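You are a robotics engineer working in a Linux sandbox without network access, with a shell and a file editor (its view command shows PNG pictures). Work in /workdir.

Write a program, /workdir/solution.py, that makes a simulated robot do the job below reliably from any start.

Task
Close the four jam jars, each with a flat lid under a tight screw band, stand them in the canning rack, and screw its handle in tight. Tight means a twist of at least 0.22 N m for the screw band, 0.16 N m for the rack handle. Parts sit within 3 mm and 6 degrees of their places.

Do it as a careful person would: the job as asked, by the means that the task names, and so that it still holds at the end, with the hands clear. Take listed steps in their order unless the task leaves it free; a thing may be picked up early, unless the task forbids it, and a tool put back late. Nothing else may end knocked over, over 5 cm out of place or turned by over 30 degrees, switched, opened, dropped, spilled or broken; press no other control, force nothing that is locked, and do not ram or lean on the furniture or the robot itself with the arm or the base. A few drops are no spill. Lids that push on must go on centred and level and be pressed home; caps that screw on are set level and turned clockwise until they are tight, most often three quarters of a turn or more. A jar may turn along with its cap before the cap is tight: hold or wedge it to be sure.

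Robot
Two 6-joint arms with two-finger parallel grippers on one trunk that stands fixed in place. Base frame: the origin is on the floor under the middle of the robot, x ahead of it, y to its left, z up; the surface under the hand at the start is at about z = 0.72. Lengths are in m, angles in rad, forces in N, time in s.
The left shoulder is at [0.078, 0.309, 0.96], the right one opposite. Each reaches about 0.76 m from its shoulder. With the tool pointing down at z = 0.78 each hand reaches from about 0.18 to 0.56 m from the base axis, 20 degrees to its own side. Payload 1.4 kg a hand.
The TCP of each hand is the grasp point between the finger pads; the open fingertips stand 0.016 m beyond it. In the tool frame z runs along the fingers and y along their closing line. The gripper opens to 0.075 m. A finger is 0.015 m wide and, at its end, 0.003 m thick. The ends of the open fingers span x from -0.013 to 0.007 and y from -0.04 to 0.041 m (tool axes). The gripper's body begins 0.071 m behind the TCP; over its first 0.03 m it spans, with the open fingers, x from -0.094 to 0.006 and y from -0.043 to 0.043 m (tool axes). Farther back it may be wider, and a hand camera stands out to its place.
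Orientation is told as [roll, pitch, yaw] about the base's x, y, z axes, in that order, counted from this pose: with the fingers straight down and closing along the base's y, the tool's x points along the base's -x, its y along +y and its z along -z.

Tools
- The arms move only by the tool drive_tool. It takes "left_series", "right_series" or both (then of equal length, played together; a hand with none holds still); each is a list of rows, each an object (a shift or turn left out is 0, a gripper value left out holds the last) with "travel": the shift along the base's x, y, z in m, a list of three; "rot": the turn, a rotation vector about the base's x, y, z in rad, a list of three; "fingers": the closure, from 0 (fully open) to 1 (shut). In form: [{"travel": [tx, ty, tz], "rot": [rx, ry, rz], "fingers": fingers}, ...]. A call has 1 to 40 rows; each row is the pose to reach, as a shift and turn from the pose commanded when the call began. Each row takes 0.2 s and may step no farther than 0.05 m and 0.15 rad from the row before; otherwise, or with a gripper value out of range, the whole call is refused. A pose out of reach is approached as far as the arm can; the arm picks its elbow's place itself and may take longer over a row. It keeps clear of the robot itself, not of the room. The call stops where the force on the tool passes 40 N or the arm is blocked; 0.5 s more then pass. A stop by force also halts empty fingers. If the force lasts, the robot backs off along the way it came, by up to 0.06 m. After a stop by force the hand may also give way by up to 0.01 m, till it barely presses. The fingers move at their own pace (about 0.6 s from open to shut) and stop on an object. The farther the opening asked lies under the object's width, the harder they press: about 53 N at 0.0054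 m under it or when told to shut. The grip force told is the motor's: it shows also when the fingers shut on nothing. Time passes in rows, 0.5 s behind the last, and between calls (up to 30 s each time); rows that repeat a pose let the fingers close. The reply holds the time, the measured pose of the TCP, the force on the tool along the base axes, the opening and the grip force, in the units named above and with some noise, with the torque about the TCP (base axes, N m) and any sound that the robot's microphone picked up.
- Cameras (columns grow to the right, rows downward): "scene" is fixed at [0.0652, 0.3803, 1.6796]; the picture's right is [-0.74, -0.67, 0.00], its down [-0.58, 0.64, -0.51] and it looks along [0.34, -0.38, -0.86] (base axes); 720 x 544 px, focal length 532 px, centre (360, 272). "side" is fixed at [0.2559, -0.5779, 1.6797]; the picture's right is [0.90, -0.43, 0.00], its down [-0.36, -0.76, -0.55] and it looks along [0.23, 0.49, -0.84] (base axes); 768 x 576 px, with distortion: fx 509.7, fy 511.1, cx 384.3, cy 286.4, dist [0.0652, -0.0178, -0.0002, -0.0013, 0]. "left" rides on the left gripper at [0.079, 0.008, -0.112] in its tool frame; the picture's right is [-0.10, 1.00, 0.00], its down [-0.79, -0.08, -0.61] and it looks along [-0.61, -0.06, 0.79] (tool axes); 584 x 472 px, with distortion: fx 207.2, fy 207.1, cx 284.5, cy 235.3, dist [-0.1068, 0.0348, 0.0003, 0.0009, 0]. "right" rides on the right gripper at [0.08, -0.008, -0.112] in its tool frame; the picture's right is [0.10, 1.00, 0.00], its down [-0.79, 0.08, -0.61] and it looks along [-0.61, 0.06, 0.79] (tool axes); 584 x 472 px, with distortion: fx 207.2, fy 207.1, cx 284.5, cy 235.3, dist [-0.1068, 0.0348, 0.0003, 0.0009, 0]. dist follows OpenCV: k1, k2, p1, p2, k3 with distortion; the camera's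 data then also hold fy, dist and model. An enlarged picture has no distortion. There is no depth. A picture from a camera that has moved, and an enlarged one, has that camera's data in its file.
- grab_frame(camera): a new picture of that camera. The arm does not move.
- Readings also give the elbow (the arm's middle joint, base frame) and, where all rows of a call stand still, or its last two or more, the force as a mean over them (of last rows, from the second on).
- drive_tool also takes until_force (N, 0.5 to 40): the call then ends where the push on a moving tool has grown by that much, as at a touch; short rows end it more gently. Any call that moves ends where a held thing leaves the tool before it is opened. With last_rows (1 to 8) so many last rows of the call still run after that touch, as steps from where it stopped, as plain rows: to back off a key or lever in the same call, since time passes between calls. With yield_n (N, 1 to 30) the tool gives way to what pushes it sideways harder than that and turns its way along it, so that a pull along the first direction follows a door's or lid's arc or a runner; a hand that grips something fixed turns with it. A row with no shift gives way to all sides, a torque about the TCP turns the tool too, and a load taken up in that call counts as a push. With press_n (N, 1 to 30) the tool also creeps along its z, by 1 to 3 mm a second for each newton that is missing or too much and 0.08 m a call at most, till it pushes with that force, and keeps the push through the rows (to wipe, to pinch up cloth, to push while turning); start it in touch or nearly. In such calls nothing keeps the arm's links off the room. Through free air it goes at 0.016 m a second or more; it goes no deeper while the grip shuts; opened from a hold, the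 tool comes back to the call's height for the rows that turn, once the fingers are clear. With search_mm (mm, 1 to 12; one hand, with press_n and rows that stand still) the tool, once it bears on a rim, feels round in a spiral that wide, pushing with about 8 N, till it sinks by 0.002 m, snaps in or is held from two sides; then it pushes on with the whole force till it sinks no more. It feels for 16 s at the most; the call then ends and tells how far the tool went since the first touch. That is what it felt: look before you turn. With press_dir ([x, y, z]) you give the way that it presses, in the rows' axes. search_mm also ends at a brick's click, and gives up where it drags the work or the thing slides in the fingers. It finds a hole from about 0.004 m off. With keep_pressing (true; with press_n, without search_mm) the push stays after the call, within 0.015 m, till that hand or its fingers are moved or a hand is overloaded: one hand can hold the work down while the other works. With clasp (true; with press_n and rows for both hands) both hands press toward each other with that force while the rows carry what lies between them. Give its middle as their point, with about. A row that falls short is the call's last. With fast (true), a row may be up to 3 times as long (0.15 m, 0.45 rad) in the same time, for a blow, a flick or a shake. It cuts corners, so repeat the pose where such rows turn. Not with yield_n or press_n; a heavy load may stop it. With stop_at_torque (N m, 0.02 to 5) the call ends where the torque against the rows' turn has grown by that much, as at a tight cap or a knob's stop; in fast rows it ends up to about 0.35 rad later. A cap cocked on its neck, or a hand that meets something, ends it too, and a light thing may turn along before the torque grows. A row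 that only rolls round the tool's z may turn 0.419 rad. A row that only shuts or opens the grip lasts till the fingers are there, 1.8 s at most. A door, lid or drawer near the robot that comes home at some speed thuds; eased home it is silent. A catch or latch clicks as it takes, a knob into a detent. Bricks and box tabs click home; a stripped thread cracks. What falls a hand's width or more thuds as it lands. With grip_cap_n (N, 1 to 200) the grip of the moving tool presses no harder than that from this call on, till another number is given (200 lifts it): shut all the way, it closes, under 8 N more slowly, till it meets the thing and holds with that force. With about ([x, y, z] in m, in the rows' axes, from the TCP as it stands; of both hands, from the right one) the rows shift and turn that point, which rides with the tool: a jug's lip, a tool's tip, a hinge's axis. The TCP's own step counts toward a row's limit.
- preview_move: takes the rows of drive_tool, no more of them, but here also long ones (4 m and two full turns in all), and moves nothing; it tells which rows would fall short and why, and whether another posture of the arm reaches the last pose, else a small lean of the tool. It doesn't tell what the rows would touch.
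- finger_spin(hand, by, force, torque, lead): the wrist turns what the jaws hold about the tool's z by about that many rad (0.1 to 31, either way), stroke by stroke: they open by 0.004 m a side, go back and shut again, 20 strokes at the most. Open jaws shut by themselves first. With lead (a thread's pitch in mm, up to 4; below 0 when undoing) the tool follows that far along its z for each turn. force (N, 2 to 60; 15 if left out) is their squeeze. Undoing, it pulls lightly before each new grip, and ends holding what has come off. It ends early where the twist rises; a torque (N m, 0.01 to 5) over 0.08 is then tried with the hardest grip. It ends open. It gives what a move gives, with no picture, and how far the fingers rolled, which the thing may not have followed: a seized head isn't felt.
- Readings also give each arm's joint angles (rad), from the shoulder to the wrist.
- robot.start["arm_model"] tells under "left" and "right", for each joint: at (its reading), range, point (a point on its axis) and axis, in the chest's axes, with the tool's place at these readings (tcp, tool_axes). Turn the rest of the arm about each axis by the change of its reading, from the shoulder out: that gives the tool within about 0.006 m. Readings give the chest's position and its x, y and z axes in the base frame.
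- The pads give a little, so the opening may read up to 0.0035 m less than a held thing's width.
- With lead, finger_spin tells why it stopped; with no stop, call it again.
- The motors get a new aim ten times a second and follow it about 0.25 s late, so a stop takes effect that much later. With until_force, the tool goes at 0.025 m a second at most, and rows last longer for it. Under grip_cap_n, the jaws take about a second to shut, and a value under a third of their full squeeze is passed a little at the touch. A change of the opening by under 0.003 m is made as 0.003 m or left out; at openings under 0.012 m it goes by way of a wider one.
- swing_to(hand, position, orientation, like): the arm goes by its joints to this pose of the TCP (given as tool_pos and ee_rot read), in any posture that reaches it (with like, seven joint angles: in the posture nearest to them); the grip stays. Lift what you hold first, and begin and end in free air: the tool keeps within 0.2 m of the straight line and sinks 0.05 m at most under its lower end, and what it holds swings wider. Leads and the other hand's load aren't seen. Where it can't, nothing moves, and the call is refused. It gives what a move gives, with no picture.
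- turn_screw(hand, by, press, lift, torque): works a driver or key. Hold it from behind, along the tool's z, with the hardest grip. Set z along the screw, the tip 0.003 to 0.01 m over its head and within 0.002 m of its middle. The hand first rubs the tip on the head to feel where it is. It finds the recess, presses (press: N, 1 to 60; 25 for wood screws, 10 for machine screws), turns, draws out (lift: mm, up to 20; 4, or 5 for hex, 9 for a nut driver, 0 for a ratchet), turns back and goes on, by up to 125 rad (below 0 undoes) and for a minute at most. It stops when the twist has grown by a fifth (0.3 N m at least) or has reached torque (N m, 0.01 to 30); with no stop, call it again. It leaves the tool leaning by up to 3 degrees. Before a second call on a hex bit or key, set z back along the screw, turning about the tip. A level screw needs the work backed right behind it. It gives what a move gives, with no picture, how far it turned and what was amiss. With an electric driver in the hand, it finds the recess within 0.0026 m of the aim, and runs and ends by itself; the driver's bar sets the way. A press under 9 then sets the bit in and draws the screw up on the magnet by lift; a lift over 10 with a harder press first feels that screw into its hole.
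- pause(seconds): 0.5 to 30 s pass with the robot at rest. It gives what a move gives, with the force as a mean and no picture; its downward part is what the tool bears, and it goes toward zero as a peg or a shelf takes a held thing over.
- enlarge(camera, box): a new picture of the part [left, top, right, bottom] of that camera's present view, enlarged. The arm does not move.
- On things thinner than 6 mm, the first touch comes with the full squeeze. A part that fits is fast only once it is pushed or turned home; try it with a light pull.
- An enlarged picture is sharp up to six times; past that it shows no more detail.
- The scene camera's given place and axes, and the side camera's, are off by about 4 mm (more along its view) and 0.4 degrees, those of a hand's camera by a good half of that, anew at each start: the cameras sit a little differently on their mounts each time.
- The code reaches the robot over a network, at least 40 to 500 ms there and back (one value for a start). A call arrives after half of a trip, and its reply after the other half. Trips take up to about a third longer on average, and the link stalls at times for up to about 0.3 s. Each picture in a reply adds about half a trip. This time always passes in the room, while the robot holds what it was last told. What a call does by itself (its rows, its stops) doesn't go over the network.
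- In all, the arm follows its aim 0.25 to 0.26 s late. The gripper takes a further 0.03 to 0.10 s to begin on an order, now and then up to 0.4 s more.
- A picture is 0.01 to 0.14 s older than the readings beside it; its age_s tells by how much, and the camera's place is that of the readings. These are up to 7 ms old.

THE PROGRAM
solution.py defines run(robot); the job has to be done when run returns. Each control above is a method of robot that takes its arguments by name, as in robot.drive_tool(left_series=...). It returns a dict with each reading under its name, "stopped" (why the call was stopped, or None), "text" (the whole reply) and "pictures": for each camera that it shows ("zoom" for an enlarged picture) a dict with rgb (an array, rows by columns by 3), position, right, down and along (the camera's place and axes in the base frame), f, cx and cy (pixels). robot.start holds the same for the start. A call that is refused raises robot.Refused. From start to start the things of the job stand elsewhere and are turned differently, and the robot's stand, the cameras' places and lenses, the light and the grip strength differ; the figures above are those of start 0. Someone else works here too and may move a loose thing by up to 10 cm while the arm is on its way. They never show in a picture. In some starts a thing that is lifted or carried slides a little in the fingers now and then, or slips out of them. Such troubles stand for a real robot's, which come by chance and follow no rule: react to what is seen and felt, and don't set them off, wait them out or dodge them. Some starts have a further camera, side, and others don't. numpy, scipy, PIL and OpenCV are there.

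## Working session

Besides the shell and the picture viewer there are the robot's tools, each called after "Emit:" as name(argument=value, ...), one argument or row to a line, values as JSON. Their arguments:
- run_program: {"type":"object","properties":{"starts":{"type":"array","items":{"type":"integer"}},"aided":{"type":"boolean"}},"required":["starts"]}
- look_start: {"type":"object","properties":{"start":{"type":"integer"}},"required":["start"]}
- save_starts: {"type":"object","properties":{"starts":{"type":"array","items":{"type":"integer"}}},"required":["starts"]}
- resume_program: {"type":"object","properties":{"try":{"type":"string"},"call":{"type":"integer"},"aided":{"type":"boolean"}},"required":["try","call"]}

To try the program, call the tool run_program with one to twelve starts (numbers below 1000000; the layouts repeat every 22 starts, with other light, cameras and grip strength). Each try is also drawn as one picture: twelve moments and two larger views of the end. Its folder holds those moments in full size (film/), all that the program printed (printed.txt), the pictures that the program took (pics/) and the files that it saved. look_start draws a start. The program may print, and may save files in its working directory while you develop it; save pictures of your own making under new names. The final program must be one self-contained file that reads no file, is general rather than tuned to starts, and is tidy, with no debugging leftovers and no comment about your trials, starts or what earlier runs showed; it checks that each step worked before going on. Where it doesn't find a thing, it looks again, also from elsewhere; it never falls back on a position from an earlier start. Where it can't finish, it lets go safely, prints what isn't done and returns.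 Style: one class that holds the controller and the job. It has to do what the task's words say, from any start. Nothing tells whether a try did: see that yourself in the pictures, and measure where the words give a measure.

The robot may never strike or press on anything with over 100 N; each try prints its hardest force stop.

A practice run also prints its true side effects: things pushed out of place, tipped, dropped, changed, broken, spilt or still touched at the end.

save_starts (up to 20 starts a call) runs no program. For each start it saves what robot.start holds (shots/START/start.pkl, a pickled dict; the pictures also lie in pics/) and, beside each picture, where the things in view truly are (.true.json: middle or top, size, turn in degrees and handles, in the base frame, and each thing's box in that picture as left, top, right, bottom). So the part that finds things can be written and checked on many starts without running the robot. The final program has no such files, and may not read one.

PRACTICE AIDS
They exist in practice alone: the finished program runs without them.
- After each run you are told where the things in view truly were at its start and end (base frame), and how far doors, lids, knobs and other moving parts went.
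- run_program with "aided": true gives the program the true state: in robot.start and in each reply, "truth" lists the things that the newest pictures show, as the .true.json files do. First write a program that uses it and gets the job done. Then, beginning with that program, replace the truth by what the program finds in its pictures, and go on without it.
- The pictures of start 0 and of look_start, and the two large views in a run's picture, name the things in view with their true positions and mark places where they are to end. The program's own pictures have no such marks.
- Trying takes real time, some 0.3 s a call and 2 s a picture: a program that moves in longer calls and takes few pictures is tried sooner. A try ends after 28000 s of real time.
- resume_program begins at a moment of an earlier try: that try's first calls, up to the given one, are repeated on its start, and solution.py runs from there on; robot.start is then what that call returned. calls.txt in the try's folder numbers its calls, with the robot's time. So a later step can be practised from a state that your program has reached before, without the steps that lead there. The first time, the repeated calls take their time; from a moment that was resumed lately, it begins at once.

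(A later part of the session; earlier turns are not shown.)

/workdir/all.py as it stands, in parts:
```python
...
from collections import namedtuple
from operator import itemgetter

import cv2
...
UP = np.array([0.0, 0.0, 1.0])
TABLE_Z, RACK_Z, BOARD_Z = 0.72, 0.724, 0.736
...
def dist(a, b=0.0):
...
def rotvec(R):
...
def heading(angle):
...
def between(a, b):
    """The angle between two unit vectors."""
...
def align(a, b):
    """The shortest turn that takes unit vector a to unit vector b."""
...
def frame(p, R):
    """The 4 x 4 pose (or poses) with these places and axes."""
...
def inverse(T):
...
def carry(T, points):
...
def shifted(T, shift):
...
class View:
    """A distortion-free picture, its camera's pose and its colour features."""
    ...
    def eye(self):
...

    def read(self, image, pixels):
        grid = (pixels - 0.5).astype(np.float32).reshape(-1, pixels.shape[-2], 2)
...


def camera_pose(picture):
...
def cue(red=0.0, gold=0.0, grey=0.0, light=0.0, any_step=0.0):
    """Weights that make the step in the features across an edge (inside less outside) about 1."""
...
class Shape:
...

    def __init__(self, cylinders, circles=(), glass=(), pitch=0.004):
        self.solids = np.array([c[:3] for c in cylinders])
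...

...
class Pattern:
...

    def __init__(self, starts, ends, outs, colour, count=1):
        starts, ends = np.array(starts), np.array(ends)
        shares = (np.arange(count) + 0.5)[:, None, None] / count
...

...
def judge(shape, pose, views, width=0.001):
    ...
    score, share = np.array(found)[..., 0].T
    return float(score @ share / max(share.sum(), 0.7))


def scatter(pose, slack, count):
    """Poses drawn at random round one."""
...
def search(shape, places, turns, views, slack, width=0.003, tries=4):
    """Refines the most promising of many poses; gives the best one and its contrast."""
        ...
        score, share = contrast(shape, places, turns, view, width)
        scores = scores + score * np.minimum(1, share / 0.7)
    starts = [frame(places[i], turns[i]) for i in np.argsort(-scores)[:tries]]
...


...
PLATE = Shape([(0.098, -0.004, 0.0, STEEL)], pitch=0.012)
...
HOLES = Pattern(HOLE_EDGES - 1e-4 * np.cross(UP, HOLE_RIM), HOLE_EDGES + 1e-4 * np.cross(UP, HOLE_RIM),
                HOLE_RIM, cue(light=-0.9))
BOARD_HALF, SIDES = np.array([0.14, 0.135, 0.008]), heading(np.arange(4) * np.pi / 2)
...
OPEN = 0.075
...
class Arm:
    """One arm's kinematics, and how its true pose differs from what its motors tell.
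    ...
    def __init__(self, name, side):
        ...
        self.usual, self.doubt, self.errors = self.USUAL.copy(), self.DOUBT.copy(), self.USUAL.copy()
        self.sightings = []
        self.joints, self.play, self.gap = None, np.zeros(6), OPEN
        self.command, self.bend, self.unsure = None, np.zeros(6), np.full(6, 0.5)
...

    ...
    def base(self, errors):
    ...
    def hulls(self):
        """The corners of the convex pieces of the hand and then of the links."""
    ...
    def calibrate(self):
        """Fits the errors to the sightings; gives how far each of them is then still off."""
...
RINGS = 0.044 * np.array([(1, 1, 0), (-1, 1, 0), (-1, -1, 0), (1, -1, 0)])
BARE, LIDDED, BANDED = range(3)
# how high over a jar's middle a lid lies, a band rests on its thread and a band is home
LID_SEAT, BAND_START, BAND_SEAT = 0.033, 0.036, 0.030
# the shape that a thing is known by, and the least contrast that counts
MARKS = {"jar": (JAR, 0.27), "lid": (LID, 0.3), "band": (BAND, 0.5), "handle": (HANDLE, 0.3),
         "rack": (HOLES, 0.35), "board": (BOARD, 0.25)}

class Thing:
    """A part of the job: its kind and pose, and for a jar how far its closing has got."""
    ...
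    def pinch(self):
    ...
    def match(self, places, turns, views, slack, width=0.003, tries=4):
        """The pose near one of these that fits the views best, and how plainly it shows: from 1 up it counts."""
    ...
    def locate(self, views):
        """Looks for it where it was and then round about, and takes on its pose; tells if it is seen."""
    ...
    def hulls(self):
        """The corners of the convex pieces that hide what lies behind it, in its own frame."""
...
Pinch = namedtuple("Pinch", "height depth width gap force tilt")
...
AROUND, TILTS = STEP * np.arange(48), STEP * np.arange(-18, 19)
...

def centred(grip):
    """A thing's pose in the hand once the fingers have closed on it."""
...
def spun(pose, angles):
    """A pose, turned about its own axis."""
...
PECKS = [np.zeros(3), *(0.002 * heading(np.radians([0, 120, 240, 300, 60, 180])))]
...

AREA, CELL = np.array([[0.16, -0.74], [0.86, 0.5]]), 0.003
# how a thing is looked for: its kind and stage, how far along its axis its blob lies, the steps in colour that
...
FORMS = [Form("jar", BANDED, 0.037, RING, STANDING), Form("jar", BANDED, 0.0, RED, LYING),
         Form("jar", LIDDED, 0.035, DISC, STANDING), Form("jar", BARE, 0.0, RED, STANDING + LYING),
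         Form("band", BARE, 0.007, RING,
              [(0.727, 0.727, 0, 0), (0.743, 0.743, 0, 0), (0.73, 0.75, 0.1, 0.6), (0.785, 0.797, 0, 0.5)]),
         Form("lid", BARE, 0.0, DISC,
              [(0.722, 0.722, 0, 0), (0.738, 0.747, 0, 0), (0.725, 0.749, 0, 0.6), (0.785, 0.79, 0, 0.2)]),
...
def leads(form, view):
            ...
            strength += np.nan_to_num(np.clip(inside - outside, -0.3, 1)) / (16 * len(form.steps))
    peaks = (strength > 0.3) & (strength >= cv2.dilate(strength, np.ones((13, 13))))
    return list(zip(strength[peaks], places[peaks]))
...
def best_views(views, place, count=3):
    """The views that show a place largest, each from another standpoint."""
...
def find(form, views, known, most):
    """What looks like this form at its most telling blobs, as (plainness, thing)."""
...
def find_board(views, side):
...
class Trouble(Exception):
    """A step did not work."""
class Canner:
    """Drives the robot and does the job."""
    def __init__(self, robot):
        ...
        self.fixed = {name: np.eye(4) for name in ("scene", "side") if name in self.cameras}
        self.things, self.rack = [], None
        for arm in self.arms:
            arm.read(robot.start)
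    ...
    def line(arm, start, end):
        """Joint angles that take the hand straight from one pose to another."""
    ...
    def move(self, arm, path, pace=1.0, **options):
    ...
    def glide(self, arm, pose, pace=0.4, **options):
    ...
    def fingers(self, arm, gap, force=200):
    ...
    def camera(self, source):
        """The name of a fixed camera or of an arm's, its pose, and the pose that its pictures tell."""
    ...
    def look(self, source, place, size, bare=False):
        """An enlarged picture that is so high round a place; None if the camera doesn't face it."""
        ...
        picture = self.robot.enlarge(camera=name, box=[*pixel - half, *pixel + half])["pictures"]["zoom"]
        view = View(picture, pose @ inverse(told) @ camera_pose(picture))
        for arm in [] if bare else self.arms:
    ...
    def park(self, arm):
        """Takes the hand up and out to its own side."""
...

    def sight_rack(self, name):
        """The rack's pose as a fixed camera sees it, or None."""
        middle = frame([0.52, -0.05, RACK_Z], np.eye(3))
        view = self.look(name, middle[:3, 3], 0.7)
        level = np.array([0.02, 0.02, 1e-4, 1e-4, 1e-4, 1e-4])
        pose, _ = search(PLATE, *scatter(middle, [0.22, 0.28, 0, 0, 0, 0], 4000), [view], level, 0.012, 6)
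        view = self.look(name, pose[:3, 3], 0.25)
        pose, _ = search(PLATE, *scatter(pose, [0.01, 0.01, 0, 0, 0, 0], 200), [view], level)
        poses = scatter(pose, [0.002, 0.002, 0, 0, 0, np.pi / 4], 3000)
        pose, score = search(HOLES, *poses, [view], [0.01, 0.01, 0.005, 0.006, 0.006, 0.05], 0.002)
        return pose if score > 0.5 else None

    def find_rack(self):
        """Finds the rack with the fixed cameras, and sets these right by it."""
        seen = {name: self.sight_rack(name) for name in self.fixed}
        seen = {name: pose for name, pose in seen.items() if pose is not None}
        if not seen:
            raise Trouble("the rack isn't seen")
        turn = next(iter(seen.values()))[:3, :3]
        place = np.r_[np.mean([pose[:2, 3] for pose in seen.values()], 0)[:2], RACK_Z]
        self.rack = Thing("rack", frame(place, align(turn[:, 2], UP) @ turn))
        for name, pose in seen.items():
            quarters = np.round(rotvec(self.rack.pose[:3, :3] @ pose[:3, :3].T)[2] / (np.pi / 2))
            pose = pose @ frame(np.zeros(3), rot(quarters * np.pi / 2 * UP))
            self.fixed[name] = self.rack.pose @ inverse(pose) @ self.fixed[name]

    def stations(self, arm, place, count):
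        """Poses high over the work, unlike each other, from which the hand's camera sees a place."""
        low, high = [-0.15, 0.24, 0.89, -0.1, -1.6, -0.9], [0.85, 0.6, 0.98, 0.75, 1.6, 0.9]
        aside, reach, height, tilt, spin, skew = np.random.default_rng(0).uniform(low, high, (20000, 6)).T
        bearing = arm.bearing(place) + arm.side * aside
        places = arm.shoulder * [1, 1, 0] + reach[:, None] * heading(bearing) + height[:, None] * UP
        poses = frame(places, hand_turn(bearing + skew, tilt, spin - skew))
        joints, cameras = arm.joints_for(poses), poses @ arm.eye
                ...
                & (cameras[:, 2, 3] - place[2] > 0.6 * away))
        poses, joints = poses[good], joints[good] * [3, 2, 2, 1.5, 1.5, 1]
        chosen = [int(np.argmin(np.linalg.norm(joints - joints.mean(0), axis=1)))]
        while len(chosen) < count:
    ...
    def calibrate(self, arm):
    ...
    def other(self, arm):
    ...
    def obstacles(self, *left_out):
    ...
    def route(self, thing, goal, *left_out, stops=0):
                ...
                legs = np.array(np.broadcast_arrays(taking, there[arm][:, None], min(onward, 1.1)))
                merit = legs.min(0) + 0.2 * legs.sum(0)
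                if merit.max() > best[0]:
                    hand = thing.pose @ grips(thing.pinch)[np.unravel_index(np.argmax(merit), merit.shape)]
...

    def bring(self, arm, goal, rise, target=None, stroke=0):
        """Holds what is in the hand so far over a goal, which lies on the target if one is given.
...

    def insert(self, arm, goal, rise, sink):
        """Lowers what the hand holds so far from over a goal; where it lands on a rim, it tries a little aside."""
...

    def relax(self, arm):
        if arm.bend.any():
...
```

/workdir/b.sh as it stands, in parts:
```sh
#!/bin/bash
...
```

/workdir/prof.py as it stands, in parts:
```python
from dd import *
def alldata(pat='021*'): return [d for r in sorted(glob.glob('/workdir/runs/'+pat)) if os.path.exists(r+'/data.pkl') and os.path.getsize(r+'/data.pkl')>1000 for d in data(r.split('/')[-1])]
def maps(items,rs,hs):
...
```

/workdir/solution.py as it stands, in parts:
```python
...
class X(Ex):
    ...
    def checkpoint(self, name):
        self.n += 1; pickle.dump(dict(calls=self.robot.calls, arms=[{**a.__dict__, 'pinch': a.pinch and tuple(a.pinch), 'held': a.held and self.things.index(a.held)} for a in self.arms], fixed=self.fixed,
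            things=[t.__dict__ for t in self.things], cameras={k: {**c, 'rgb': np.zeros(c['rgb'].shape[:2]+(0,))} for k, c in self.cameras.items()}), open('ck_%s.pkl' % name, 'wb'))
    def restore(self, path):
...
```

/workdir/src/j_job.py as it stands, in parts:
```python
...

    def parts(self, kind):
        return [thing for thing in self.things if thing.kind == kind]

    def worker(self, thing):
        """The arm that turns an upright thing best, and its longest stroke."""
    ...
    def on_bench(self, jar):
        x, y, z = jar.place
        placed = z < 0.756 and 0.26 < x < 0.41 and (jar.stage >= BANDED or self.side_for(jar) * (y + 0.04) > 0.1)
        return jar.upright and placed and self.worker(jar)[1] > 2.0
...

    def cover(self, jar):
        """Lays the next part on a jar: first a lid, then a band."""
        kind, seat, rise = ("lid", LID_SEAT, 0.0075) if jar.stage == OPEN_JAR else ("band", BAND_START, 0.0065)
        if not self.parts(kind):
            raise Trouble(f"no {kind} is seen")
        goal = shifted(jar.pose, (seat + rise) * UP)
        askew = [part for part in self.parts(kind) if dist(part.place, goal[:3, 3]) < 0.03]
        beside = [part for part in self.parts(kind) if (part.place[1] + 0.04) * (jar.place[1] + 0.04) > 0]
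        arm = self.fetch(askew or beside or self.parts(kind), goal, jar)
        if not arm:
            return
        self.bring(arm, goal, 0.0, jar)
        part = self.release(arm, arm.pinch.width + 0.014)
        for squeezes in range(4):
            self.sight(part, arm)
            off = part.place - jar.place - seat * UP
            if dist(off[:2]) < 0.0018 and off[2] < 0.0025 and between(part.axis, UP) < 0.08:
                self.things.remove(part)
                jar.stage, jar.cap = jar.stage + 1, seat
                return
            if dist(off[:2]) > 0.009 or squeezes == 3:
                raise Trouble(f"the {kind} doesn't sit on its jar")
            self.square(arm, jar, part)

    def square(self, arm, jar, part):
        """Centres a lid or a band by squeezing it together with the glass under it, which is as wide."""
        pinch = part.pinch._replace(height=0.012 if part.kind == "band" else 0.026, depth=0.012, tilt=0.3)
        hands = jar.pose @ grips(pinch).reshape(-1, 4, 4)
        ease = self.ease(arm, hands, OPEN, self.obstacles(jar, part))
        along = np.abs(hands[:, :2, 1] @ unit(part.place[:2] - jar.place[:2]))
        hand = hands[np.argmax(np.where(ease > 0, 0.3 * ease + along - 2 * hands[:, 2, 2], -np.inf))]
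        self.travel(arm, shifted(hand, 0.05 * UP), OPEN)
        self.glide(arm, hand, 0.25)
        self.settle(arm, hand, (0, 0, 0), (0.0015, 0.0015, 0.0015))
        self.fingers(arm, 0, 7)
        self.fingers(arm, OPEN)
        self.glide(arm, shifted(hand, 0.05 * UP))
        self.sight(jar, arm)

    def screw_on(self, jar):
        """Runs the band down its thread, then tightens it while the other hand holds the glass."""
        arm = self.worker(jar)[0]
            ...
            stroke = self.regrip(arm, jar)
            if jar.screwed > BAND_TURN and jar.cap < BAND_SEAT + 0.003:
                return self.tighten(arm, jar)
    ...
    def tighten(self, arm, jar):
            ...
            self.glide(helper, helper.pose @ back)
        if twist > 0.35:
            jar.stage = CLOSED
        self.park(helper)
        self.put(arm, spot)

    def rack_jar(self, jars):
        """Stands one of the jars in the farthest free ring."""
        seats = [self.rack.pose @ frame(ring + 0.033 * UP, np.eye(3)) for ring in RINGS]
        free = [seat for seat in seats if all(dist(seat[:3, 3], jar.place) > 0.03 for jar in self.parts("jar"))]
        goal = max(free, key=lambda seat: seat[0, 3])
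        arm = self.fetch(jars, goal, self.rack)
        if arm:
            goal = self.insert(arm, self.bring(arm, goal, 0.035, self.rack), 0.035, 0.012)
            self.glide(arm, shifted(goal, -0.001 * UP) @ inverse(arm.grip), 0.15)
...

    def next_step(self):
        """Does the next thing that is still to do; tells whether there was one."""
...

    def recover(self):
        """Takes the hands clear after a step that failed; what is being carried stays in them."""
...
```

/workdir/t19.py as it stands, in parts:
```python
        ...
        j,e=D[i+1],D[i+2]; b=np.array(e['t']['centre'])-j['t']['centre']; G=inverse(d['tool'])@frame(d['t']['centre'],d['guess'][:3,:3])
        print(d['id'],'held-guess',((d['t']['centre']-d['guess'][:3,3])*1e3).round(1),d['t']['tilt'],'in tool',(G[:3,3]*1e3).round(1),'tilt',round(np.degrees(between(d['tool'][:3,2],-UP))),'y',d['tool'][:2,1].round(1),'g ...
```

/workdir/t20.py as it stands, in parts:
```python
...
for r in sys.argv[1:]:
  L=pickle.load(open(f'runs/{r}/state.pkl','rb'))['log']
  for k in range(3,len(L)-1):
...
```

View /workdir/v/a.png

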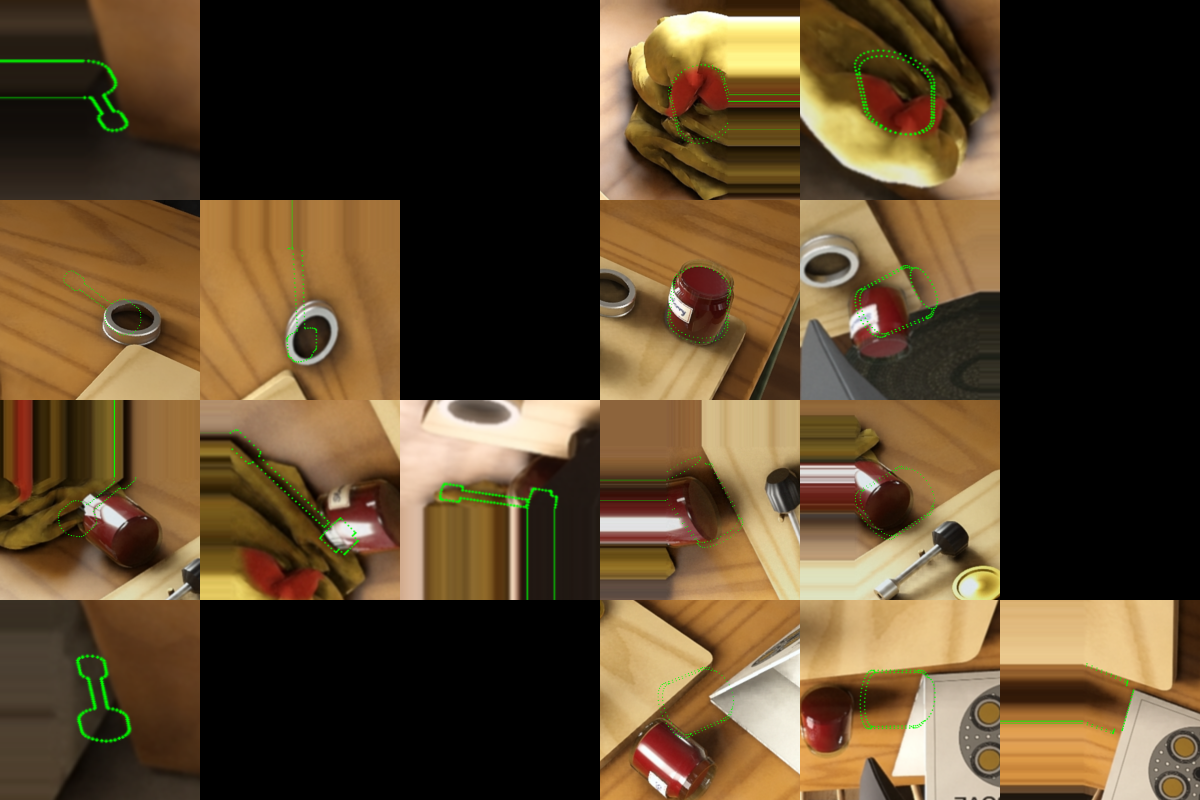

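```bash
cd /workdir; cat > ed.py <<'E'
def sub(f,a,b,n=1):
    f=f if '/' in f else 'src/'+[g for g in __import__('os').listdir('src') if g.startswith(f)][0]
    s=open(f).read(); assert a in s,(f,a); open(f,'w').write(s.replace(a,b) if n==0 else s.replace(a,b,n))
def cut(f,a,b,new):
    f=f if '/' in f else 'src/'+[g for g in __import__('os').listdir('src') if g.startswith(f)][0]
    s=open(f).read(); i=s.index(a); j=s.index(b,i+1) if b else len(s); open(f,'w').write(s[:i]+new+s[j:])
E
python3 - <<'E'
from ed import *
sub('a_','from operator import itemgetter\n','from copy import copy\nfrom operator import itemgetter\n')
sub('b_','''    def read(self, image, pixels):''','''    def without(self, hulls):
        """A copy that leaves out what lies behind these convex bodies."""
        view = copy(self)
        view.clear = self.clear.copy()
        for hull in hulls:
            view.cover(hull)
        return view

    def read(self, image, pixels):''')
sub('b_','''    def __init__(self, cylinders, circles=(), glass=(), pitch=0.004):''','''    enough = 0.7

    def __init__(self, cylinders, circles=(), glass=(), pitch=0.004):''')
sub('b_','''    def __init__(self, starts, ends, outs, colour, count=1):
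        starts, ends = np.array(starts), np.array(ends)''','''    def __init__(self, starts, ends, outs, colour, count=1, enough=0.7):
        starts, ends, self.enough = np.array(starts), np.array(ends), enough''')
sub('b_','max(share.sum(), 0.7))','max(share.sum(), shape.enough))')
sub('b_','np.minimum(1, share / 0.7)','np.minimum(1, share / shape.enough)')
sub('c_','HOLE_RIM, cue(light=-0.9))','HOLE_RIM, cue(light=-0.9), enough=0.15)')
sub('e_world','"rack": (HOLES, 0.35)','"rack": (HOLES, 0.45)')
sub('e_world','''LID_SEAT, BAND_START, BAND_SEAT = 0.033, 0.036, 0.030
''','''LID_SEAT, BAND_START, BAND_SEAT = 0.033, 0.036, 0.030
# how high over the rack's plate the handle's middle is when it is home
HANDLE_SEAT = 0.06
''')
cut('e_world','PECKS =',None,'''PECKS = np.vstack([np.zeros(3), 0.002 * heading(np.radians([0, 120, 240, 300, 60, 180])),
                   0.0037 * heading(np.radians(np.arange(12) * 30))])
BAND_TURN, BAND_TWIST, HANDLE_TWIST = np.radians(540), 0.6, 0.45
''')
sub('e_z','np.array([[0.16, -0.74], [0.86, 0.5]])','np.array([[0.16, -0.74], [0.88, 0.54]])')
sub('e_z','''    peaks = (strength > 0.3) &''','''    strength = np.pad(strength[15:-15, 15:-15], 15)
    peaks = (strength > 0.3) &''')
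cut('f_','        view = View(picture, pose @ inverse(told)',None,'''        hulls = [hull for arm in self.arms for hull in arm.hulls()[:3 if arm is source else None] if not bare]
        return View(picture, pose @ inverse(told) @ camera_pose(picture)).without(hulls)
''')
sub('f_','''        self.things, self.rack = [], None
''','''        self.things, self.lost, self.rack = [], [], None
        self.random, self.troubles = np.random.default_rng(0), 0
''')
cut('g_','    def sight_rack','    def stations','''    def sight_rack(self, name):
        """The rack's pose as a fixed camera sees it, and how plainly."""
        middle = frame([0.52, -0.05, RACK_Z], np.eye(3))
        view = self.look(name, middle[:3, 3], 0.7)
        level = np.array([0.02, 0.02, 1e-4, 1e-4, 1e-4, 1e-4])
        pose, _ = search(PLATE, *scatter(middle, [0.22, 0.28, 0, 0, 0, 0], 4000), [view], level, 0.012, 6)
        view = self.look(name, pose[:3, 3], 0.25)
        pose, _ = search(PLATE, *scatter(pose, [0.01, 0.01, 0, 0, 0, 0], 200), [view], level)
        poses = scatter(pose, [0.002, 0.002, 0, 0, 0, np.pi / 4], 3000)
        return search(HOLES, *poses, [view], [0.01, 0.01, 0.005, 0.006, 0.006, 0.05], 0.002)

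    def find_rack(self, least):
        """Finds the rack with the fixed cameras; gives its pose as each of them sees it."""
        seen = {name: self.sight_rack(name) for name in self.fixed}
        seen = {name: pose for name, (pose, score) in seen.items() if score > least}
        if not seen:
            raise Trouble("the rack isn't seen")
        turn = next(iter(seen.values()))[:3, :3]
        place = np.r_[np.mean([pose[:2, 3] for pose in seen.values()], 0)[:2], RACK_Z]
        self.rack.pose = frame(place, align(turn[:, 2], UP) @ turn)
        return seen

    def prepare(self):
        """Sets the fixed cameras and then the arms right by the rack."""
        for name, pose in self.find_rack(0.5).items():
            quarters = np.round(rotvec(self.rack.pose[:3, :3] @ pose[:3, :3].T)[2] / (np.pi / 2))
            self.fixed[name] = self.rack.pose @ inverse(spun(pose, quarters * np.pi / 2)) @ self.fixed[name]
        for arm in self.arms:
            arm.ready = arm.ready or self.calibrate(arm)
            if not arm.ready:
                raise Trouble(f"the {arm.name} hand's camera doesn't find the rack")

''')
sub('f_','''        self.things, self.lost, self.rack = [], [], None
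''','''        self.rack = Thing("rack", np.eye(4))
        self.things, self.lost = [self.rack], []
''')
sub('d_','        self.sightings = []\n','        self.sightings, self.ready = [], False\n')
sub('g_','''np.random.default_rng(0).uniform(low, high, (20000, 6)).T''','''self.random.uniform(low, high, (20000, 6)).T''')
sub('g_','''        poses, joints = poses[good], joints[good] * [3, 2, 2, 1.5, 1.5, 1]
''','''        if not good.any():
            return []
        poses, joints = poses[good], joints[good] * [3, 2, 2, 1.5, 1.5, 1]
''')
open('src/h_see.py','w').write('''
    # ---- keeping track of the things

    def parts(self, kind):
        return [thing for thing in self.things if thing.kind == kind]

    def pose_of(self, thing):
        return next((arm.pose @ arm.grip for arm in self.arms if arm.held is thing), thing.pose)

    def unhidden(self, view, subject=None):
        """A view without the known things that may stand before a subject; with none, without them all."""
        depth = np.inf if subject in (None, self.rack) else dist(view.eye, self.pose_of(subject)[:3, 3])
        before = [thing for thing in self.things if thing is not subject and thing.kind not in ("board", "rack")
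                  and dist(view.eye, self.pose_of(thing)[:3, 3]) < depth]
        return view.without(carry(self.pose_of(thing), hull) for thing in before for hull in thing.hulls())

    def look_at(self, thing, *sources):
        size = {"rack": 0.25, "handle": 0.16}.get(thing.kind, 0.12)
        views = [self.look(source, self.pose_of(thing)[:3, 3], size) for source in sources]
        return [self.unhidden(view, thing) for view in views if view]

    def lose(self, thing):
        if thing is not self.rack:
            self.things.remove(thing)
            self.lost.append(thing)

    def sight(self, thing, arm):
        """Finds a thing's exact pose with the hand's camera."""
        views = self.look_at(thing, arm)
        if not (views and thing.locate(views)) and not thing.locate(views + self.look_at(thing, *self.fixed)):
            self.lose(thing)
            raise Trouble(f"the {thing.kind} isn't where it should be")

    def check_grip(self, arm):
        """Sees how the thing lies in the fingers."""
        if abs(arm.gap - arm.pinch.width) > 0.004:
            raise Trouble(f"the {arm.held.kind} has slipped")
        view, = self.look_at(arm.held, arm)
        view.pose = inverse(arm.pose) @ view.pose
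        slack = np.array([0.004, 0.001, 0.004, 0.005, 0.02, 0.005])
        grip, plainness = arm.held.match(*scatter(arm.grip, slack, 200), [view], slack, 0.002)
        if plainness < 1.5:
            slid = arm.held.match(*scatter(arm.grip, slack * [3, 1, 3, 1, 20, 1], 1500), [view], slack)
            grip, plainness = slid if slid[1] > plainness + 0.3 else (grip, plainness)
        if plainness > 1:
            arm.grip = frame(grip[:3, 3], align(arm.grip[:3, 2], grip[:3, 2]) @ arm.grip[:3, :3])

    def missing(self, kind):
        """How many things of a kind are neither known nor on a jar."""
        used = sum(jar.stage >= {"lid": LIDDED, "band": BANDED}.get(kind, np.inf) for jar in self.parts("jar"))
        return (1 if kind == "handle" else 4) - used - len(self.parts(kind))

    def confirm(self, thing, views):
        """Tells whether a thing may still be about where it was; one that has shifted is followed."""
        showing, probe = best_views([self.unhidden(view, thing) for view in views], thing.place), copy(thing)
        covered = thing.kind == "jar" and any(dist(part.place, thing.place + BAND_START * UP) < 0.02
                                              for part in self.parts("lid") + self.parts("band"))
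        if covered or not showing:
            return True
        if not probe.locate(showing):
            return False
        if dist(probe.place, thing.place) > 0.008 or thing is self.rack:
            thing.pose = probe.pose
        return True

    def seek(self, kind, views, least):
        """Adds to what is known the missing things of a kind that the views show so plainly."""
        lost = [thing for thing in self.lost if thing.kind == kind]
        stage = max([BARE] + [thing.stage + (kind == "jar") for thing in lost])
        views = [self.unhidden(view) for view in views]
        found = [item for form in FORMS if form.kind == kind and form.stage <= stage
                 for item in find(form, views, self.obstacles(), self.missing(kind) + 3)]
        for plainness, thing in sorted(found, key=first, reverse=True):
            apart = all(dist(thing.place, other.place) > 0.04 for other in self.parts(kind))
            if plainness > least and apart and self.missing(kind) > 0:
                self.things.append(thing)
                thing.cap = BAND_START if thing.stage == BANDED else LID_SEAT
                if lost:
                    was = min(lost, key=lambda old: dist(old.place, thing.place) + 0.1 * abs(old.stage - thing.stage))
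                    lost.remove(was)
                    self.lost.remove(was)
                    if was.stage == thing.stage == BANDED:
                        thing.cap, thing.screwed, thing.tight = was.cap, was.screwed, was.tight

    def glance(self, arm, place):
        """Wide pictures of a place from two standpoints of the hand's camera."""
        views = []
        for station in self.stations(arm, place, 3)[::2]:
            self.travel(arm, station)
            views.append(self.look(arm, place, 0.42))
        self.park(arm)
        return views

    def survey(self):
        """Checks that everything is where it is thought to be, and looks for what is not."""
        views = [self.look(name, np.array([0.5, y, BOARD_Z]), 0.5) for name in self.fixed for y in (-0.42, -0.1, 0.22)]
        self.things = [thing for thing in self.things if thing.kind != "board"]
        self.things += [find_board(views, side) for side in (1, -1)]
        for kind in LOOSE[::-1]:
            for thing in self.parts(kind):
                if thing in self.obstacles() and not self.confirm(thing, views):
                    self.lose(thing)
        if not self.confirm(self.rack, views):
            self.find_rack(0.2)
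        for attempt, least in enumerate((1.3, 1.15, 1.0)):
            if not any(self.missing(kind) > 0 for kind in LOOSE):
                return
            places = [thing.place for thing in self.lost[-2:] if not attempt]
            for place in places or [board.place - [0.12 * attempt, 0, 0] for board in self.parts("board")]:
                free = [arm for arm in self.arms if not arm.held] or self.arms
                views += self.glance(min(free, key=lambda arm: dist(arm.shoulder, place)), place)
            for kind in LOOSE:
                if self.missing(kind) > 0 and (kind == "jar" or attempt == 2 or not self.missing("jar")):
                    self.seek(kind, views, least)
''')
sub('e_world','BARE, LIDDED, BANDED = range(3)','LOOSE = ("jar", "band", "lid", "handle")\nBARE, LIDDED, BANDED = range(3)')
# picking
sub('i_','''                merit = legs.min(0) + 0.2 * legs.sum(0)
''','''                merit = legs.min(0) + 0.2 * legs.sum(0) + self.random.normal(0, 0.03 * self.troubles, taking.shape)
''')
cut('i_','    def bring','    def centre','''    def bring(self, arm, goal, rise, target=None):
        """Holds what is in the hand so far over a goal, which lies on the target if one is given."""
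        hands = spun(goal, AROUND) @ inverse(arm.grip)
        ease = self.ease(arm, hands, arm.pinch.gap, self.obstacles(target))
        if ease.max() <= 0:
            raise Trouble(f"no room to put the {arm.held.kind}")
        best = np.argmax(np.where(ease > 0, ease - np.abs(hands[:, 2, 1]) - 0.6 * hands[:, 2, 2], -np.inf))
        goal = spun(goal, AROUND[best])
        aside = -0.02 * hands[best, :3, 0] * [1, 1, 0] * (target is not None and target.kind == "jar")
        self.travel(arm, shifted(hands[best], aside + (rise + 0.025) * UP))
        self.check_grip(arm)
        if target:
            before = target.pose
            self.sight(target, arm)
            if dist(target.place, before[:3, 3]) > 0.012:
                raise Trouble(f"the {target.kind} isn't where it was")
            goal = target.pose @ inverse(before) @ goal
        over = shifted(goal, rise * UP) @ inverse(arm.grip)
        midway = shifted(over, 0.012 * UP)
        self.move(arm, [*self.line(arm, arm.pose, midway), *self.line(arm, midway, over)], 0.2)
        if target:
            self.centre(arm, shifted(goal, rise * UP))
        return goal

''')
cut('i_','    def insert','    def relax','''    def insert(self, arm, goal, rise, sink, pecks=7):
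        """Lowers what the hand holds so far from over a goal; where it lands on a rim, it tries a little aside."""
        for aside in PECKS[:pecks]:
            over = shifted(goal, aside + rise * UP)
            if aside.any():
                self.glide(arm, over @ inverse(arm.grip), 0.1)
                self.centre(arm, over)
            self.glide(arm, shifted(over, -(sink + 0.005) * UP) @ inverse(arm.grip), 0.1)
            if (arm.pose @ arm.grip)[2, 3] < over[2, 3] - sink:
                return shifted(goal, aside)
            self.glide(arm, over @ inverse(arm.grip), 0.1)
        raise Trouble(f"the {arm.held.kind} doesn't go in")

''')
sub('j_','''    def parts(self, kind):
        return [thing for thing in self.things if thing.kind == kind]

''','')
sub('j_','z < 0.756 and','z < 0.761 and')
sub('j_','(jar.stage >= BANDED or','(jar.stage > BARE or')
cut('j_','    def cover','    def square','''    def cover(self, jar):
        """Lays the next part on a jar: first a lid, then a band."""
        kind, seat = ("lid", LID_SEAT) if jar.stage == BARE else ("band", BAND_START)
        goal, parts = shifted(jar.pose, (seat + 0.0075) * UP), self.parts(kind)
        if not parts:
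            raise Trouble(f"no {kind} is seen")
        part = min(parts, key=lambda part: dist(part.place, goal[:3, 3]))
        if part in self.obstacles() and dist(part.place, goal[:3, 3]) < 0.03:
            arm = self.worker(jar)[0]
            self.park(self.other(arm))
            self.stow(arm)
            self.square(arm, jar, part)
        else:
            beside = [part for part in parts if (part.place[1] + 0.04) * (jar.place[1] + 0.04) > 0]
            arm = self.fetch([part for part in parts if part not in self.obstacles()] or beside or parts, goal, jar)
            if not arm:
                return
            goal = self.bring(arm, goal, 0.002 * jar.stage, jar)
            if kind == "band":
                self.insert(arm, goal, 0.002, 0.0065)
            part = self.release(arm, arm.pinch.width + 0.014)
        for squeezes in range(4):
            self.sight(part, arm)
            off = part.place - jar.place - seat * UP
            if dist(off[:2]) < 0.0018 and off[2] < 0.003 and between(part.axis, UP) < 0.08:
                self.things.remove(part)
                jar.stage, jar.cap = jar.stage + 1, seat
                return
            if dist(off[:2]) > 0.009 or squeezes == 3:
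                raise Trouble(f"the {kind} doesn't sit on its jar")
            self.square(arm, jar, part)

''')
sub('j_','''        self.fingers(arm, 0, 7)
        self.fingers(arm, OPEN)
        self.glide(arm, shifted(hand, 0.05 * UP))
        self.sight(jar, arm)
''','''        self.fingers(arm, 0, 7)
        closing = arm.pose[:3, 1] * [1, 1, 0]
        jar.pose = shifted(jar.pose, closing * (closing @ (arm.place - jar.place)))
        part.pose = shifted(part.pose, closing * (closing @ (arm.place - part.place)))
        self.fingers(arm, OPEN)
        self.glide(arm, shifted(hand, 0.05 * UP))
''')
sub('j_','jar.cap < BAND_SEAT + 0.003','jar.cap < BAND_SEAT + 0.004')
sub('j_','''        if twist > 0.35:
            jar.stage = CLOSED
        self.park(helper)
        self.put(arm, spot)
''','''        self.park(helper)
        jar.tight = twist > 0.33
        self.put(arm, spot)
        if jar.tight:
            jar.pose, jar.cap = shifted(jar.pose, (jar.cap - BAND_SEAT) * UP), BAND_SEAT
        else:
            jar.screwed = BAND_TURN - np.pi
''')
sub('j_','0.035, self.rack), 0.035, 0.012)','0.035, self.rack), 0.035, 0.009)')
cut('j_','    def next_step','    def recover','''    def mounted(self, handle):
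        off = handle.place - self.rack.place - HANDLE_SEAT * UP
        return handle in self.obstacles() and handle.upright and dist(off[:2]) < 0.008 and off[2] < 0.015

    def mount(self, handle):
        """Stands the handle on the rack's stud."""
        seat = shifted(self.rack.pose, HANDLE_SEAT * UP)
        arm = self.fetch([handle], seat, self.rack)
        if arm:
            self.insert(arm, self.bring(arm, seat, 0.018, self.rack), 0.018, 0.008, len(PECKS))
            self.sight(self.release(arm), arm)

    def screw_in(self, handle):
        """Turns the handle down its thread and tightens it."""
        arm = self.worker(handle)[0]
        for _ in range(30):
            stroke = self.regrip(arm, handle)
            if self.turn(arm, self.rack.place, stroke, 8, stop_at_torque=0.2):
                handle.tight = self.strain(arm, HANDLE_TWIST, 10) > 0.27
                if handle.tight:
                    return self.sight(self.release(arm), arm)
        raise Trouble("the handle doesn't get tight")

    def undone(self):
        """What is still to do, in words."""
        jars, handles = self.parts("jar"), self.parts("handle")
        closed, racked = sum(jar.tight for jar in jars), sum(self.racked(jar) for jar in jars)
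        fast = any(handle.tight and self.mounted(handle) for handle in handles)
        return [words for words, left in ((f"{4 - closed} jars aren't closed tight", closed < 4),
                                          (f"{4 - racked} jars aren't in the rack", racked < 4),
                                          ("the handle isn't screwed in tight", not fast)) if left]

    def next_step(self):
        """Does the next thing that is still to do."""
        jars = self.parts("jar")
        open_jars = sorted((jar for jar in jars if not jar.tight), key=lambda jar: -jar.stage)
        astray = [jar for jar in open_jars if not self.on_bench(jar)]
        loose = [jar for jar in jars if not self.racked(jar)]
        if astray:
            self.bench(min(astray, key=lambda jar: (not jar.upright, jar.place[0])))
        elif open_jars:
            (self.screw_on if open_jars[0].stage == BANDED else self.cover)(open_jars[0])
        elif self.missing("jar"):
            raise Trouble("a jar isn't seen")
        elif loose:
            self.rack_jar(loose)
        elif self.missing("handle"):
            raise Trouble("the handle isn't seen")
        else:
            handle, = self.parts("handle")
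            (self.screw_in if self.mounted(handle) else self.mount)(handle)

''')
s=open('src/j_job.py').read()+'''
    def work(self):
        """Does the job, and takes it up again after each step that fails; tells what is left undone."""
        left, steps = self.undone(), 0
        while self.troubles < 7 and steps < 150:
            try:
                self.recover()
                if not all(arm.ready for arm in self.arms):
                    self.prepare()
                self.survey()
                if not self.undone():
                    return []
                while self.undone() and steps < 150:
                    steps += 1
                    self.next_step()
                    if self.undone() != left:
                        left, self.troubles = self.undone(), 0
            except (Trouble, self.robot.Refused) as trouble:
                print("Trying again:", trouble)
                self.troubles += 1
        self.let_go()
        return self.undone()

    def let_go(self):
        """Puts down what the hands still hold and takes them clear."""
        for arm in self.arms:
            for step in (self.stow, self.relax, self.park):
                try:
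                    step(arm)
                except (Trouble, self.robot.Refused) as trouble:
                    print("While letting go:", trouble)


def run(robot):
    undone = Canner(robot).work()
    print("Not done: " + "; ".join(undone) if undone else "Done.")
'''
open('src/j_job.py','w').write(s)
E
grep -n "OPEN_JAR\|CLOSED" src/*.py; python3 t33.py; ls runs/021_start54 | head -20; tail -5 runs/021_start54/calls.txt
```

```text
021/54:81 sight 3 1  1 0.93 [0.2 0.1 0.8] 0 0.20  0 -0.00  0.4s
021/54:85 sight 6 1  1 0.85 [ 0.3 -0.5  0.4] 0 0.13  0 0.02  0.4s
021/54:89 sight 9 1  1 0.88 [-0.4  0.2  0.6] 0 0.13  0 0.04  0.5s
021/54:93 sight 12 1  1 0.87 [-0.8 -0.1  0.3] 0 0.15  0 0.00  0.4s
021/54:95 survey 4 1  1 0.93 [-0.1  0.1  0.5] 1 0.59 [-0.1  0.2  0.5] 0 -0.01  0.4s
021/54:98 sight 12 1  1 0.72 [0.1 0.4 0.4] 1 0.59 [0.1 0.4 0.1] 0 0.00  0.4s
calls.txt
ck_0070.pkl
ck_0088.pkl
ck_0110.pkl
ck_0128.pkl
ck_0153.pkl
ck_0190.pkl
ck_0217.pkl
ck_0289.pkl
ck_0327.pkl
ck_0349.pkl
ck_0418.pkl
ck_0440.pkl
ck_0473.pkl
ck_0502.pkl
ck_0578.pkl
ck_0607.pkl
ck_0635.pkl
ck_0710.pkl
ck_0736.pkl
865 1425.9 s drive_tool
866 1427.5 s drive_tool
867 1427.6 s enlarge
868 1427.7 s enlarge
869 1427.9 s enlarge
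```

```bash
cd /workdir; cp ex/base.py ex/base_old.py; cat > ex/base.py <<'E'


import pickle, time, traceback
_match = Thing.match
def _m(self, *a, **k):
    r = _match(self, *a, **k); Thing.last = max(getattr(Thing, 'last', 0), r[1]); return r
Thing.match = _m
def mm(v): return ' '.join('%.1f' % x for x in np.asarray(v)*1e3)
class X(Canner):
    """The real program, with a log of what it sees beside the truth."""
    def __init__(self, robot):
        self.log, self.data, self.shots, self.f, self.notes = [], [], [], open('log.txt', 'w'), []
        super().__init__(Counter(robot))
    def say(self, *a): print(self.robot.calls, *a, file=self.f, flush=True)
    def note(self, s): self.say('!!', s); self.notes.append('%d %s' % (self.robot.calls, s))
    def call(self, control, **a):
        r = super().call(control, **a); self.clock = r['clock']
        self.log.append((control, {k: v for k, v in a.items() if 'series' not in k}, r['stopped'], r['text'], [(x.joints.copy(), x.pose, x.force, x.torque, x.gap, x.command) for x in self.arms], self.robot.calls))
        if r['stopped']: self.say('   stop', r['stopped'][:70])
        return r
    def look(self, source, place, size, bare=False):
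        v = super().look(source, place, size, bare)
        if v: self.shots.append(dict(index=self.robot.zooms-1, call=self.robot.calls, pose=v.pose, name=getattr(source, 'name', source), hulls=[h for a in self.arms for h in a.hulls()[:3 if a is source else None]]))
        return v
    def tr(self, kind, place):
        k = 'canning' if kind == 'rack' else kind; T = [t for t in self.robot.seen if 'size' in t and k in t['name'] and ('board' in t['name']) == (k == 'board')]
        return min(T, key=lambda t: dist(t['centre'], place)) if T else None
    def versus(self, th, pose):
        t = self.tr(th.kind, pose[:3, 3])
        if not t: return '?'
        d = pose[:3, 3]-t['centre']; s = 'err ' + mm(d[:2] if th.kind in ('rack', 'board') else d)
        if t['tilt'] or pose[2, 2] < .9995: s += ' tilt %.0f/%d' % (np.degrees(between(pose[:3, 2], UP)), t['tilt'])
        for k in ('lid', 'band')[:th.stage] if th.kind == 'jar' else ('jar',) if th.kind in ('lid', 'band') else ('rack',) if th.kind == 'handle' else ():
            o = self.tr(k, t['centre'])
            if o and dist(o['centre'], t['centre']) < .08: s += ' | %s %s' % (k, mm(np.subtract(o['centre'], t['centre']))) + ' t%d' % o['tilt']*(o['tilt'] > 0)
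        return s
    def record(self, tag, th, arm, guess):
        others = [(o.kind, o.stage, self.pose_of(o)) for o in self.things if o is not th]
        self.data.append(dict(tag=tag, kind=th and th.kind, stage=th and th.stage, views=self.shots, tool=arm and arm.pose, gap=arm and arm.gap, held=arm and arm.held and (arm.held.kind, arm.grip), guess=guess, found=th and self.pose_of(th), cap=th and th.cap, others=others, T=self.robot.seen, call=self.robot.calls))
    def fresh(self): self.shots, self.robot.seen, Thing.last = [], [], 0
    def sight(self, th, arm):
        self.fresh(); g = th.pose
        try: super().sight(th, arm)
        finally: self.record('sight', th, arm, g); self.say('   sight', th.kind, th.stage or '', '%.1f' % Thing.last, 'v%d' % len(self.shots), 'moved', mm(th.place-g[:3, 3]), 'cap %.1f' % (th.cap*1e3)*(th.stage == 2), self.versus(th, th.pose))
    def check_grip(self, arm):
        self.fresh(); g = arm.grip; th = arm.held
        try: super().check_grip(arm)
        finally: self.record('held', th, arm, arm.pose @ g); self.say('   grip', th.kind, th.stage or '', '%.1f' % Thing.last, 'slid', mm((arm.grip-g)[:3, 3]), '%.1fdeg' % np.degrees(between(g[:3, 2], arm.grip[:3, 2])), self.versus(th, arm.pose @ arm.grip))
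    def survey(self):
        self.fresh(); t0 = time.process_time(); old = list(self.things); super().survey(); self.record('survey', None, None, None)
        self.say('survey', len(self.shots), 'views %ds' % (time.process_time()-t0), 'missing', [self.missing(k) for k in LOOSE])
        for th in self.things:
            t = self.tr(th.kind, th.place)
            if th.kind != 'board' and th not in old or t and dist(t['centre'][:2], th.place[:2]) > .006: self.say('   ', 'new' if th not in old else 'old', th.kind, th.stage or '', th.place.round(3), self.versus(th, self.pose_of(th)))
    def prepare(self):
        self.fresh(); super().prepare(); self.say('prepared', self.versus(self.rack, self.rack.pose), [(len(a.sightings), a.calibrate().max().round(1)) for a in self.arms])
    def strain(self, arm, twist, push=0.):
        P = arm.pose; T = super().strain(arm, twist, push); o = self.other(arm); ax = (arm.pose @ arm.grip)[:3, 2]
        self.say('   strain %.0fdeg %.2f %.2f' % (np.degrees(rotvec(arm.pose[:3, :3] @ P[:3, :3].T) @ ax), T, o.torque @ ax)); return T
    def turn(self, arm, seat, by, push, **o):
        P = arm.pose; r = super().turn(arm, seat, by, push, **o); self.say('   turn %.0f of %.0f' % (-np.degrees(rotvec(arm.pose[:3, :3] @ P[:3, :3].T)[2]), np.degrees(by)), r, 'tilt %.0f' % np.degrees(between(P[:3, 2], -UP))); return r
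    def grasp(self, arm, th, hand, pinch):
        try: super().grasp(arm, th, hand, pinch)
        finally: self.say('   grasp', arm.name, th.kind, th.place.round(3), 'gap %.1f' % (arm.gap*1e3), 'lean %.0f' % np.degrees(between(hand[:3, 2], -UP)), 'to axis %.0f' % np.degrees(np.arctan2(*-(inverse(hand) @ th.pose)[[0, 2], 2])))
    def insert(self, arm, goal, rise, sink, *a):
        n = len(self.log)
        try: return super().insert(arm, goal, rise, sink, *a)
        finally: self.say('   insert', mm([((e[4][self.arms.index(arm)][1] @ arm.grip)[2, 3]-goal[2, 3]) for e in self.log[n:]]))
    def next_step(self):
        self.checkpoint(); self.say('step', self.clock, [(j.stage+j.tight) for j in self.parts('jar')])
        try: super().next_step()
        except Trouble as e: self.note('%s @%s' % (str(e)[:50], '/'.join(f.name for f in traceback.extract_tb(e.__traceback__)[2:] if f.name not in ('move', 'glide'))[:60])); raise
    def save(self):
        pickle.dump(dict(log=self.log), open('state.pkl', 'wb')); pickle.dump(self.data, open('data.pkl', 'wb'))
    def checkpoint(self, name=None):
        pickle.dump(dict(calls=self.robot.calls, arms=[{**a.__dict__, 'pinch': a.pinch and tuple(a.pinch), 'held': a.held and self.things.index(a.held)} for a in self.arms], fixed=self.fixed,
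            things=[t.__dict__ for t in self.things], cameras={k: {**c, 'rgb': np.zeros(c['rgb'].shape[:2]+(0,))} for k, c in self.cameras.items()}), open('ck_%s.pkl' % (name or '%04d' % self.robot.calls), 'wb'))
    def restore(self, path):
        d = pickle.load(open(path, 'rb')); self.fixed, self.cameras = d['fixed'], d['cameras']; self.things = [Thing(None, None) for t in d['things']]; self.robot.calls = d['calls']; self.clock = 0
        for t, v in zip(self.things, d['things']):
            t.__dict__.update(v)
            if t.stage == 3: t.stage, t.tight, t.cap = BANDED, True, BAND_SEAT
        self.rack = self.parts('rack')[0]; self.arms = [Arm('left', 1), Arm('right', -1)]
        for a, v in zip(self.arms, d['arms']):
            a.__dict__.update(v); a.pinch = a.pinch and Pinch(*a.pinch); a.held = None if a.held is None else self.things[a.held]; a.ready = True
    def go(self):
        import io, contextlib
        try:
            with contextlib.redirect_stdout(io.StringIO()) as out: left = self.work()
            print('LEFT', left, 'calls', self.robot.calls, 'cpu %d' % time.process_time(), 'troubles', out.getvalue().count('\n'), '; '.join(n.split('@')[0] for n in self.notes[:6]))
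        finally: self.save()

class Counter:
    def __init__(s, robot): s.r = robot; s.calls = s.zooms = 0; s.seen = []; s.start = robot.start; s.Refused = robot.Refused
    def __getattr__(s, k):
        def f(**a):
            r = getattr(s.r, k)(**a); s.calls += 1; s.zooms += k == 'enlarge'
            if k == 'enlarge': s.seen = [t for t in s.seen if t not in r.get('truth', [])]+r.get('truth', [])
            return r
        return f
E
cat > ex/e18.py <<'E'

def run(robot):
    c = X(robot); c.restore('/workdir/runs/021_start54/ck_racked.pkl')
    try:
        c.survey(); h, = c.parts('handle')
        for _ in range(3):
            if not c.mounted(h): c.next_step()
        c.checkpoint('mounted'); c.next_step()
    except Trouble as e: print('TROUBLE', e)
    finally: c.save()
E
echo '
def run(robot): X(robot).go()' > ex/go.py
./b.sh e18; python3 - <<'E'
import pickle
d=pickle.load(open('/workdir/runs/021_start54/ck_racked.pkl','rb')); print(d['calls']); print([(t['kind'],t['pose'][:3,3].round(3),t['stage']) for t in d['things']])
E
```

```text
838
[('rack', array([ 0.43 , -0.048,  0.724]), 0), ('jar', array([0.466, 0.005, 0.758]), 3), ('jar', array([ 0.378, -0.012,  0.758]), 3), ('jar', array([ 0.394, -0.1  ,  0.758]), 3), ('jar', array([ 0.48 , -0.084,  0.758]), 3), ('handle', array([ 0.518, -0.497,  0.743]), 0)]
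```

Emit:
resume_program(
  try="021_start54",
  call=838,
  aided=true,
)

```text
start 54: the program crashed; ended at 1389 s after 0 calls; force stops 0; side effects: none; picture: runs/022_start54/film.png
truly, at the start (base frame, m): canning rack middle [0.43, -0.048, 0.737], turned 10.0 degrees; strawberry jam jar middle [0.7, -0.104, 0.753], turned -122.0 degrees; flat lid middle [0.558, 0.155, 0.747], turned -90.0 degrees; strawberry jam jar middle [0.591, 0.32, 0.769], turned 35.0 degrees; flat lid middle [0.558, 0.235, 0.747], turned -90.0 degrees; strawberry jam jar middle [0.7, -0.278, 0.769], turned 137.0 degrees; flat lid middle [0.558, -0.275, 0.747], turned -90.0 degrees; strawberry jam jar middle [0.66, -0.381, 0.769], turned -116.0 degrees; flat lid middle [0.558, -0.355, 0.747], turned -90.0 degrees; screw band middle [0.379, 0.118, 0.727], turned -85.0 degrees; screw band middle [0.434, 0.239, 0.743], turned -84.0 degrees; screw band middle [0.383, -0.251, 0.727], turned -162.0 degrees; screw band middle [0.386, -0.345, 0.727], turned 33.0 degrees; rack handle middle [0.518, -0.498, 0.743], turned -25.0 degrees; jam jar board middle [0.563, -0.35, 0.733], turned -90.0 degrees; yellow t-shirt middle [0.571, -0.701, 0.752], its own corners (two of the hem, then the upper outer ends) [[0.484, -0.709, 0.722], [0.557, -0.696, 0.721], [0.617, -0.8, 0.721], [0.513, -0.625, 0.721]], the middle of its top edge [0.659, -0.724, 0.722], 21% lying open
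truly, at the end (base frame, m): canning rack middle [0.43, -0.048, 0.737], turned 10.0 degrees; strawberry jam jar middle [0.466, 0.005, 0.758], turned -102.0 degrees; flat lid middle [0.379, -0.012, 0.791], turned -20.0 degrees; strawberry jam jar middle [0.378, -0.012, 0.758], turned -28.0 degrees; flat lid middle [0.466, 0.004, 0.791], turned -54.0 degrees; strawberry jam jar middle [0.394, -0.1, 0.758], turned -41.0 degrees; flat lid middle [0.393, -0.099, 0.791], turned -66.0 degrees; strawberry jam jar middle [0.48, -0.083, 0.758], turned 53.0 degrees; flat lid middle [0.479, -0.083, 0.791], turned -134.0 degrees; screw band middle [0.378, -0.012, 0.788], turned 127.0 degrees; screw band middle [0.466, 0.005, 0.788], turned 59.0 degrees; screw band middle [0.394, -0.1, 0.788], turned -129.0 degrees; screw band middle [0.48, -0.083, 0.788], turned -145.0 degrees; rack handle middle [0.518, -0.497, 0.743], turned -21.0 degrees
Traceback (most recent call last):
  File "solution.py", line 1800, in run
    c = X(robot); c.restore('/workdir/runs/021_start54/ck_racked.pkl')
  File "solution.py", line 1710, in __init__
    super().__init__(Counter(robot))
    ~~~~~~~~~~~~~~~~^^^^^^^^^^^^^^^^
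  File "solution.py", line 872, in __init__
    arm.eye = inverse(arm.forward(arm.joints)) @ camera_pose(self.cameras[arm.name])
                                                             ~~~~~~~~~~~~^^^^^^^^^^
KeyError: 'left'
```

```bash
cd /workdir; python3 - <<'E'
from ed import *
sub('ex/base.py',"s.start = robot.start;","s.start = robot.start if 'left' in robot.start.get('pictures', {}) else pickle.load(open('/workdir/shots/0/start.pkl', 'rb'));")
E
./b.sh e18
```

```text
(no output)
```

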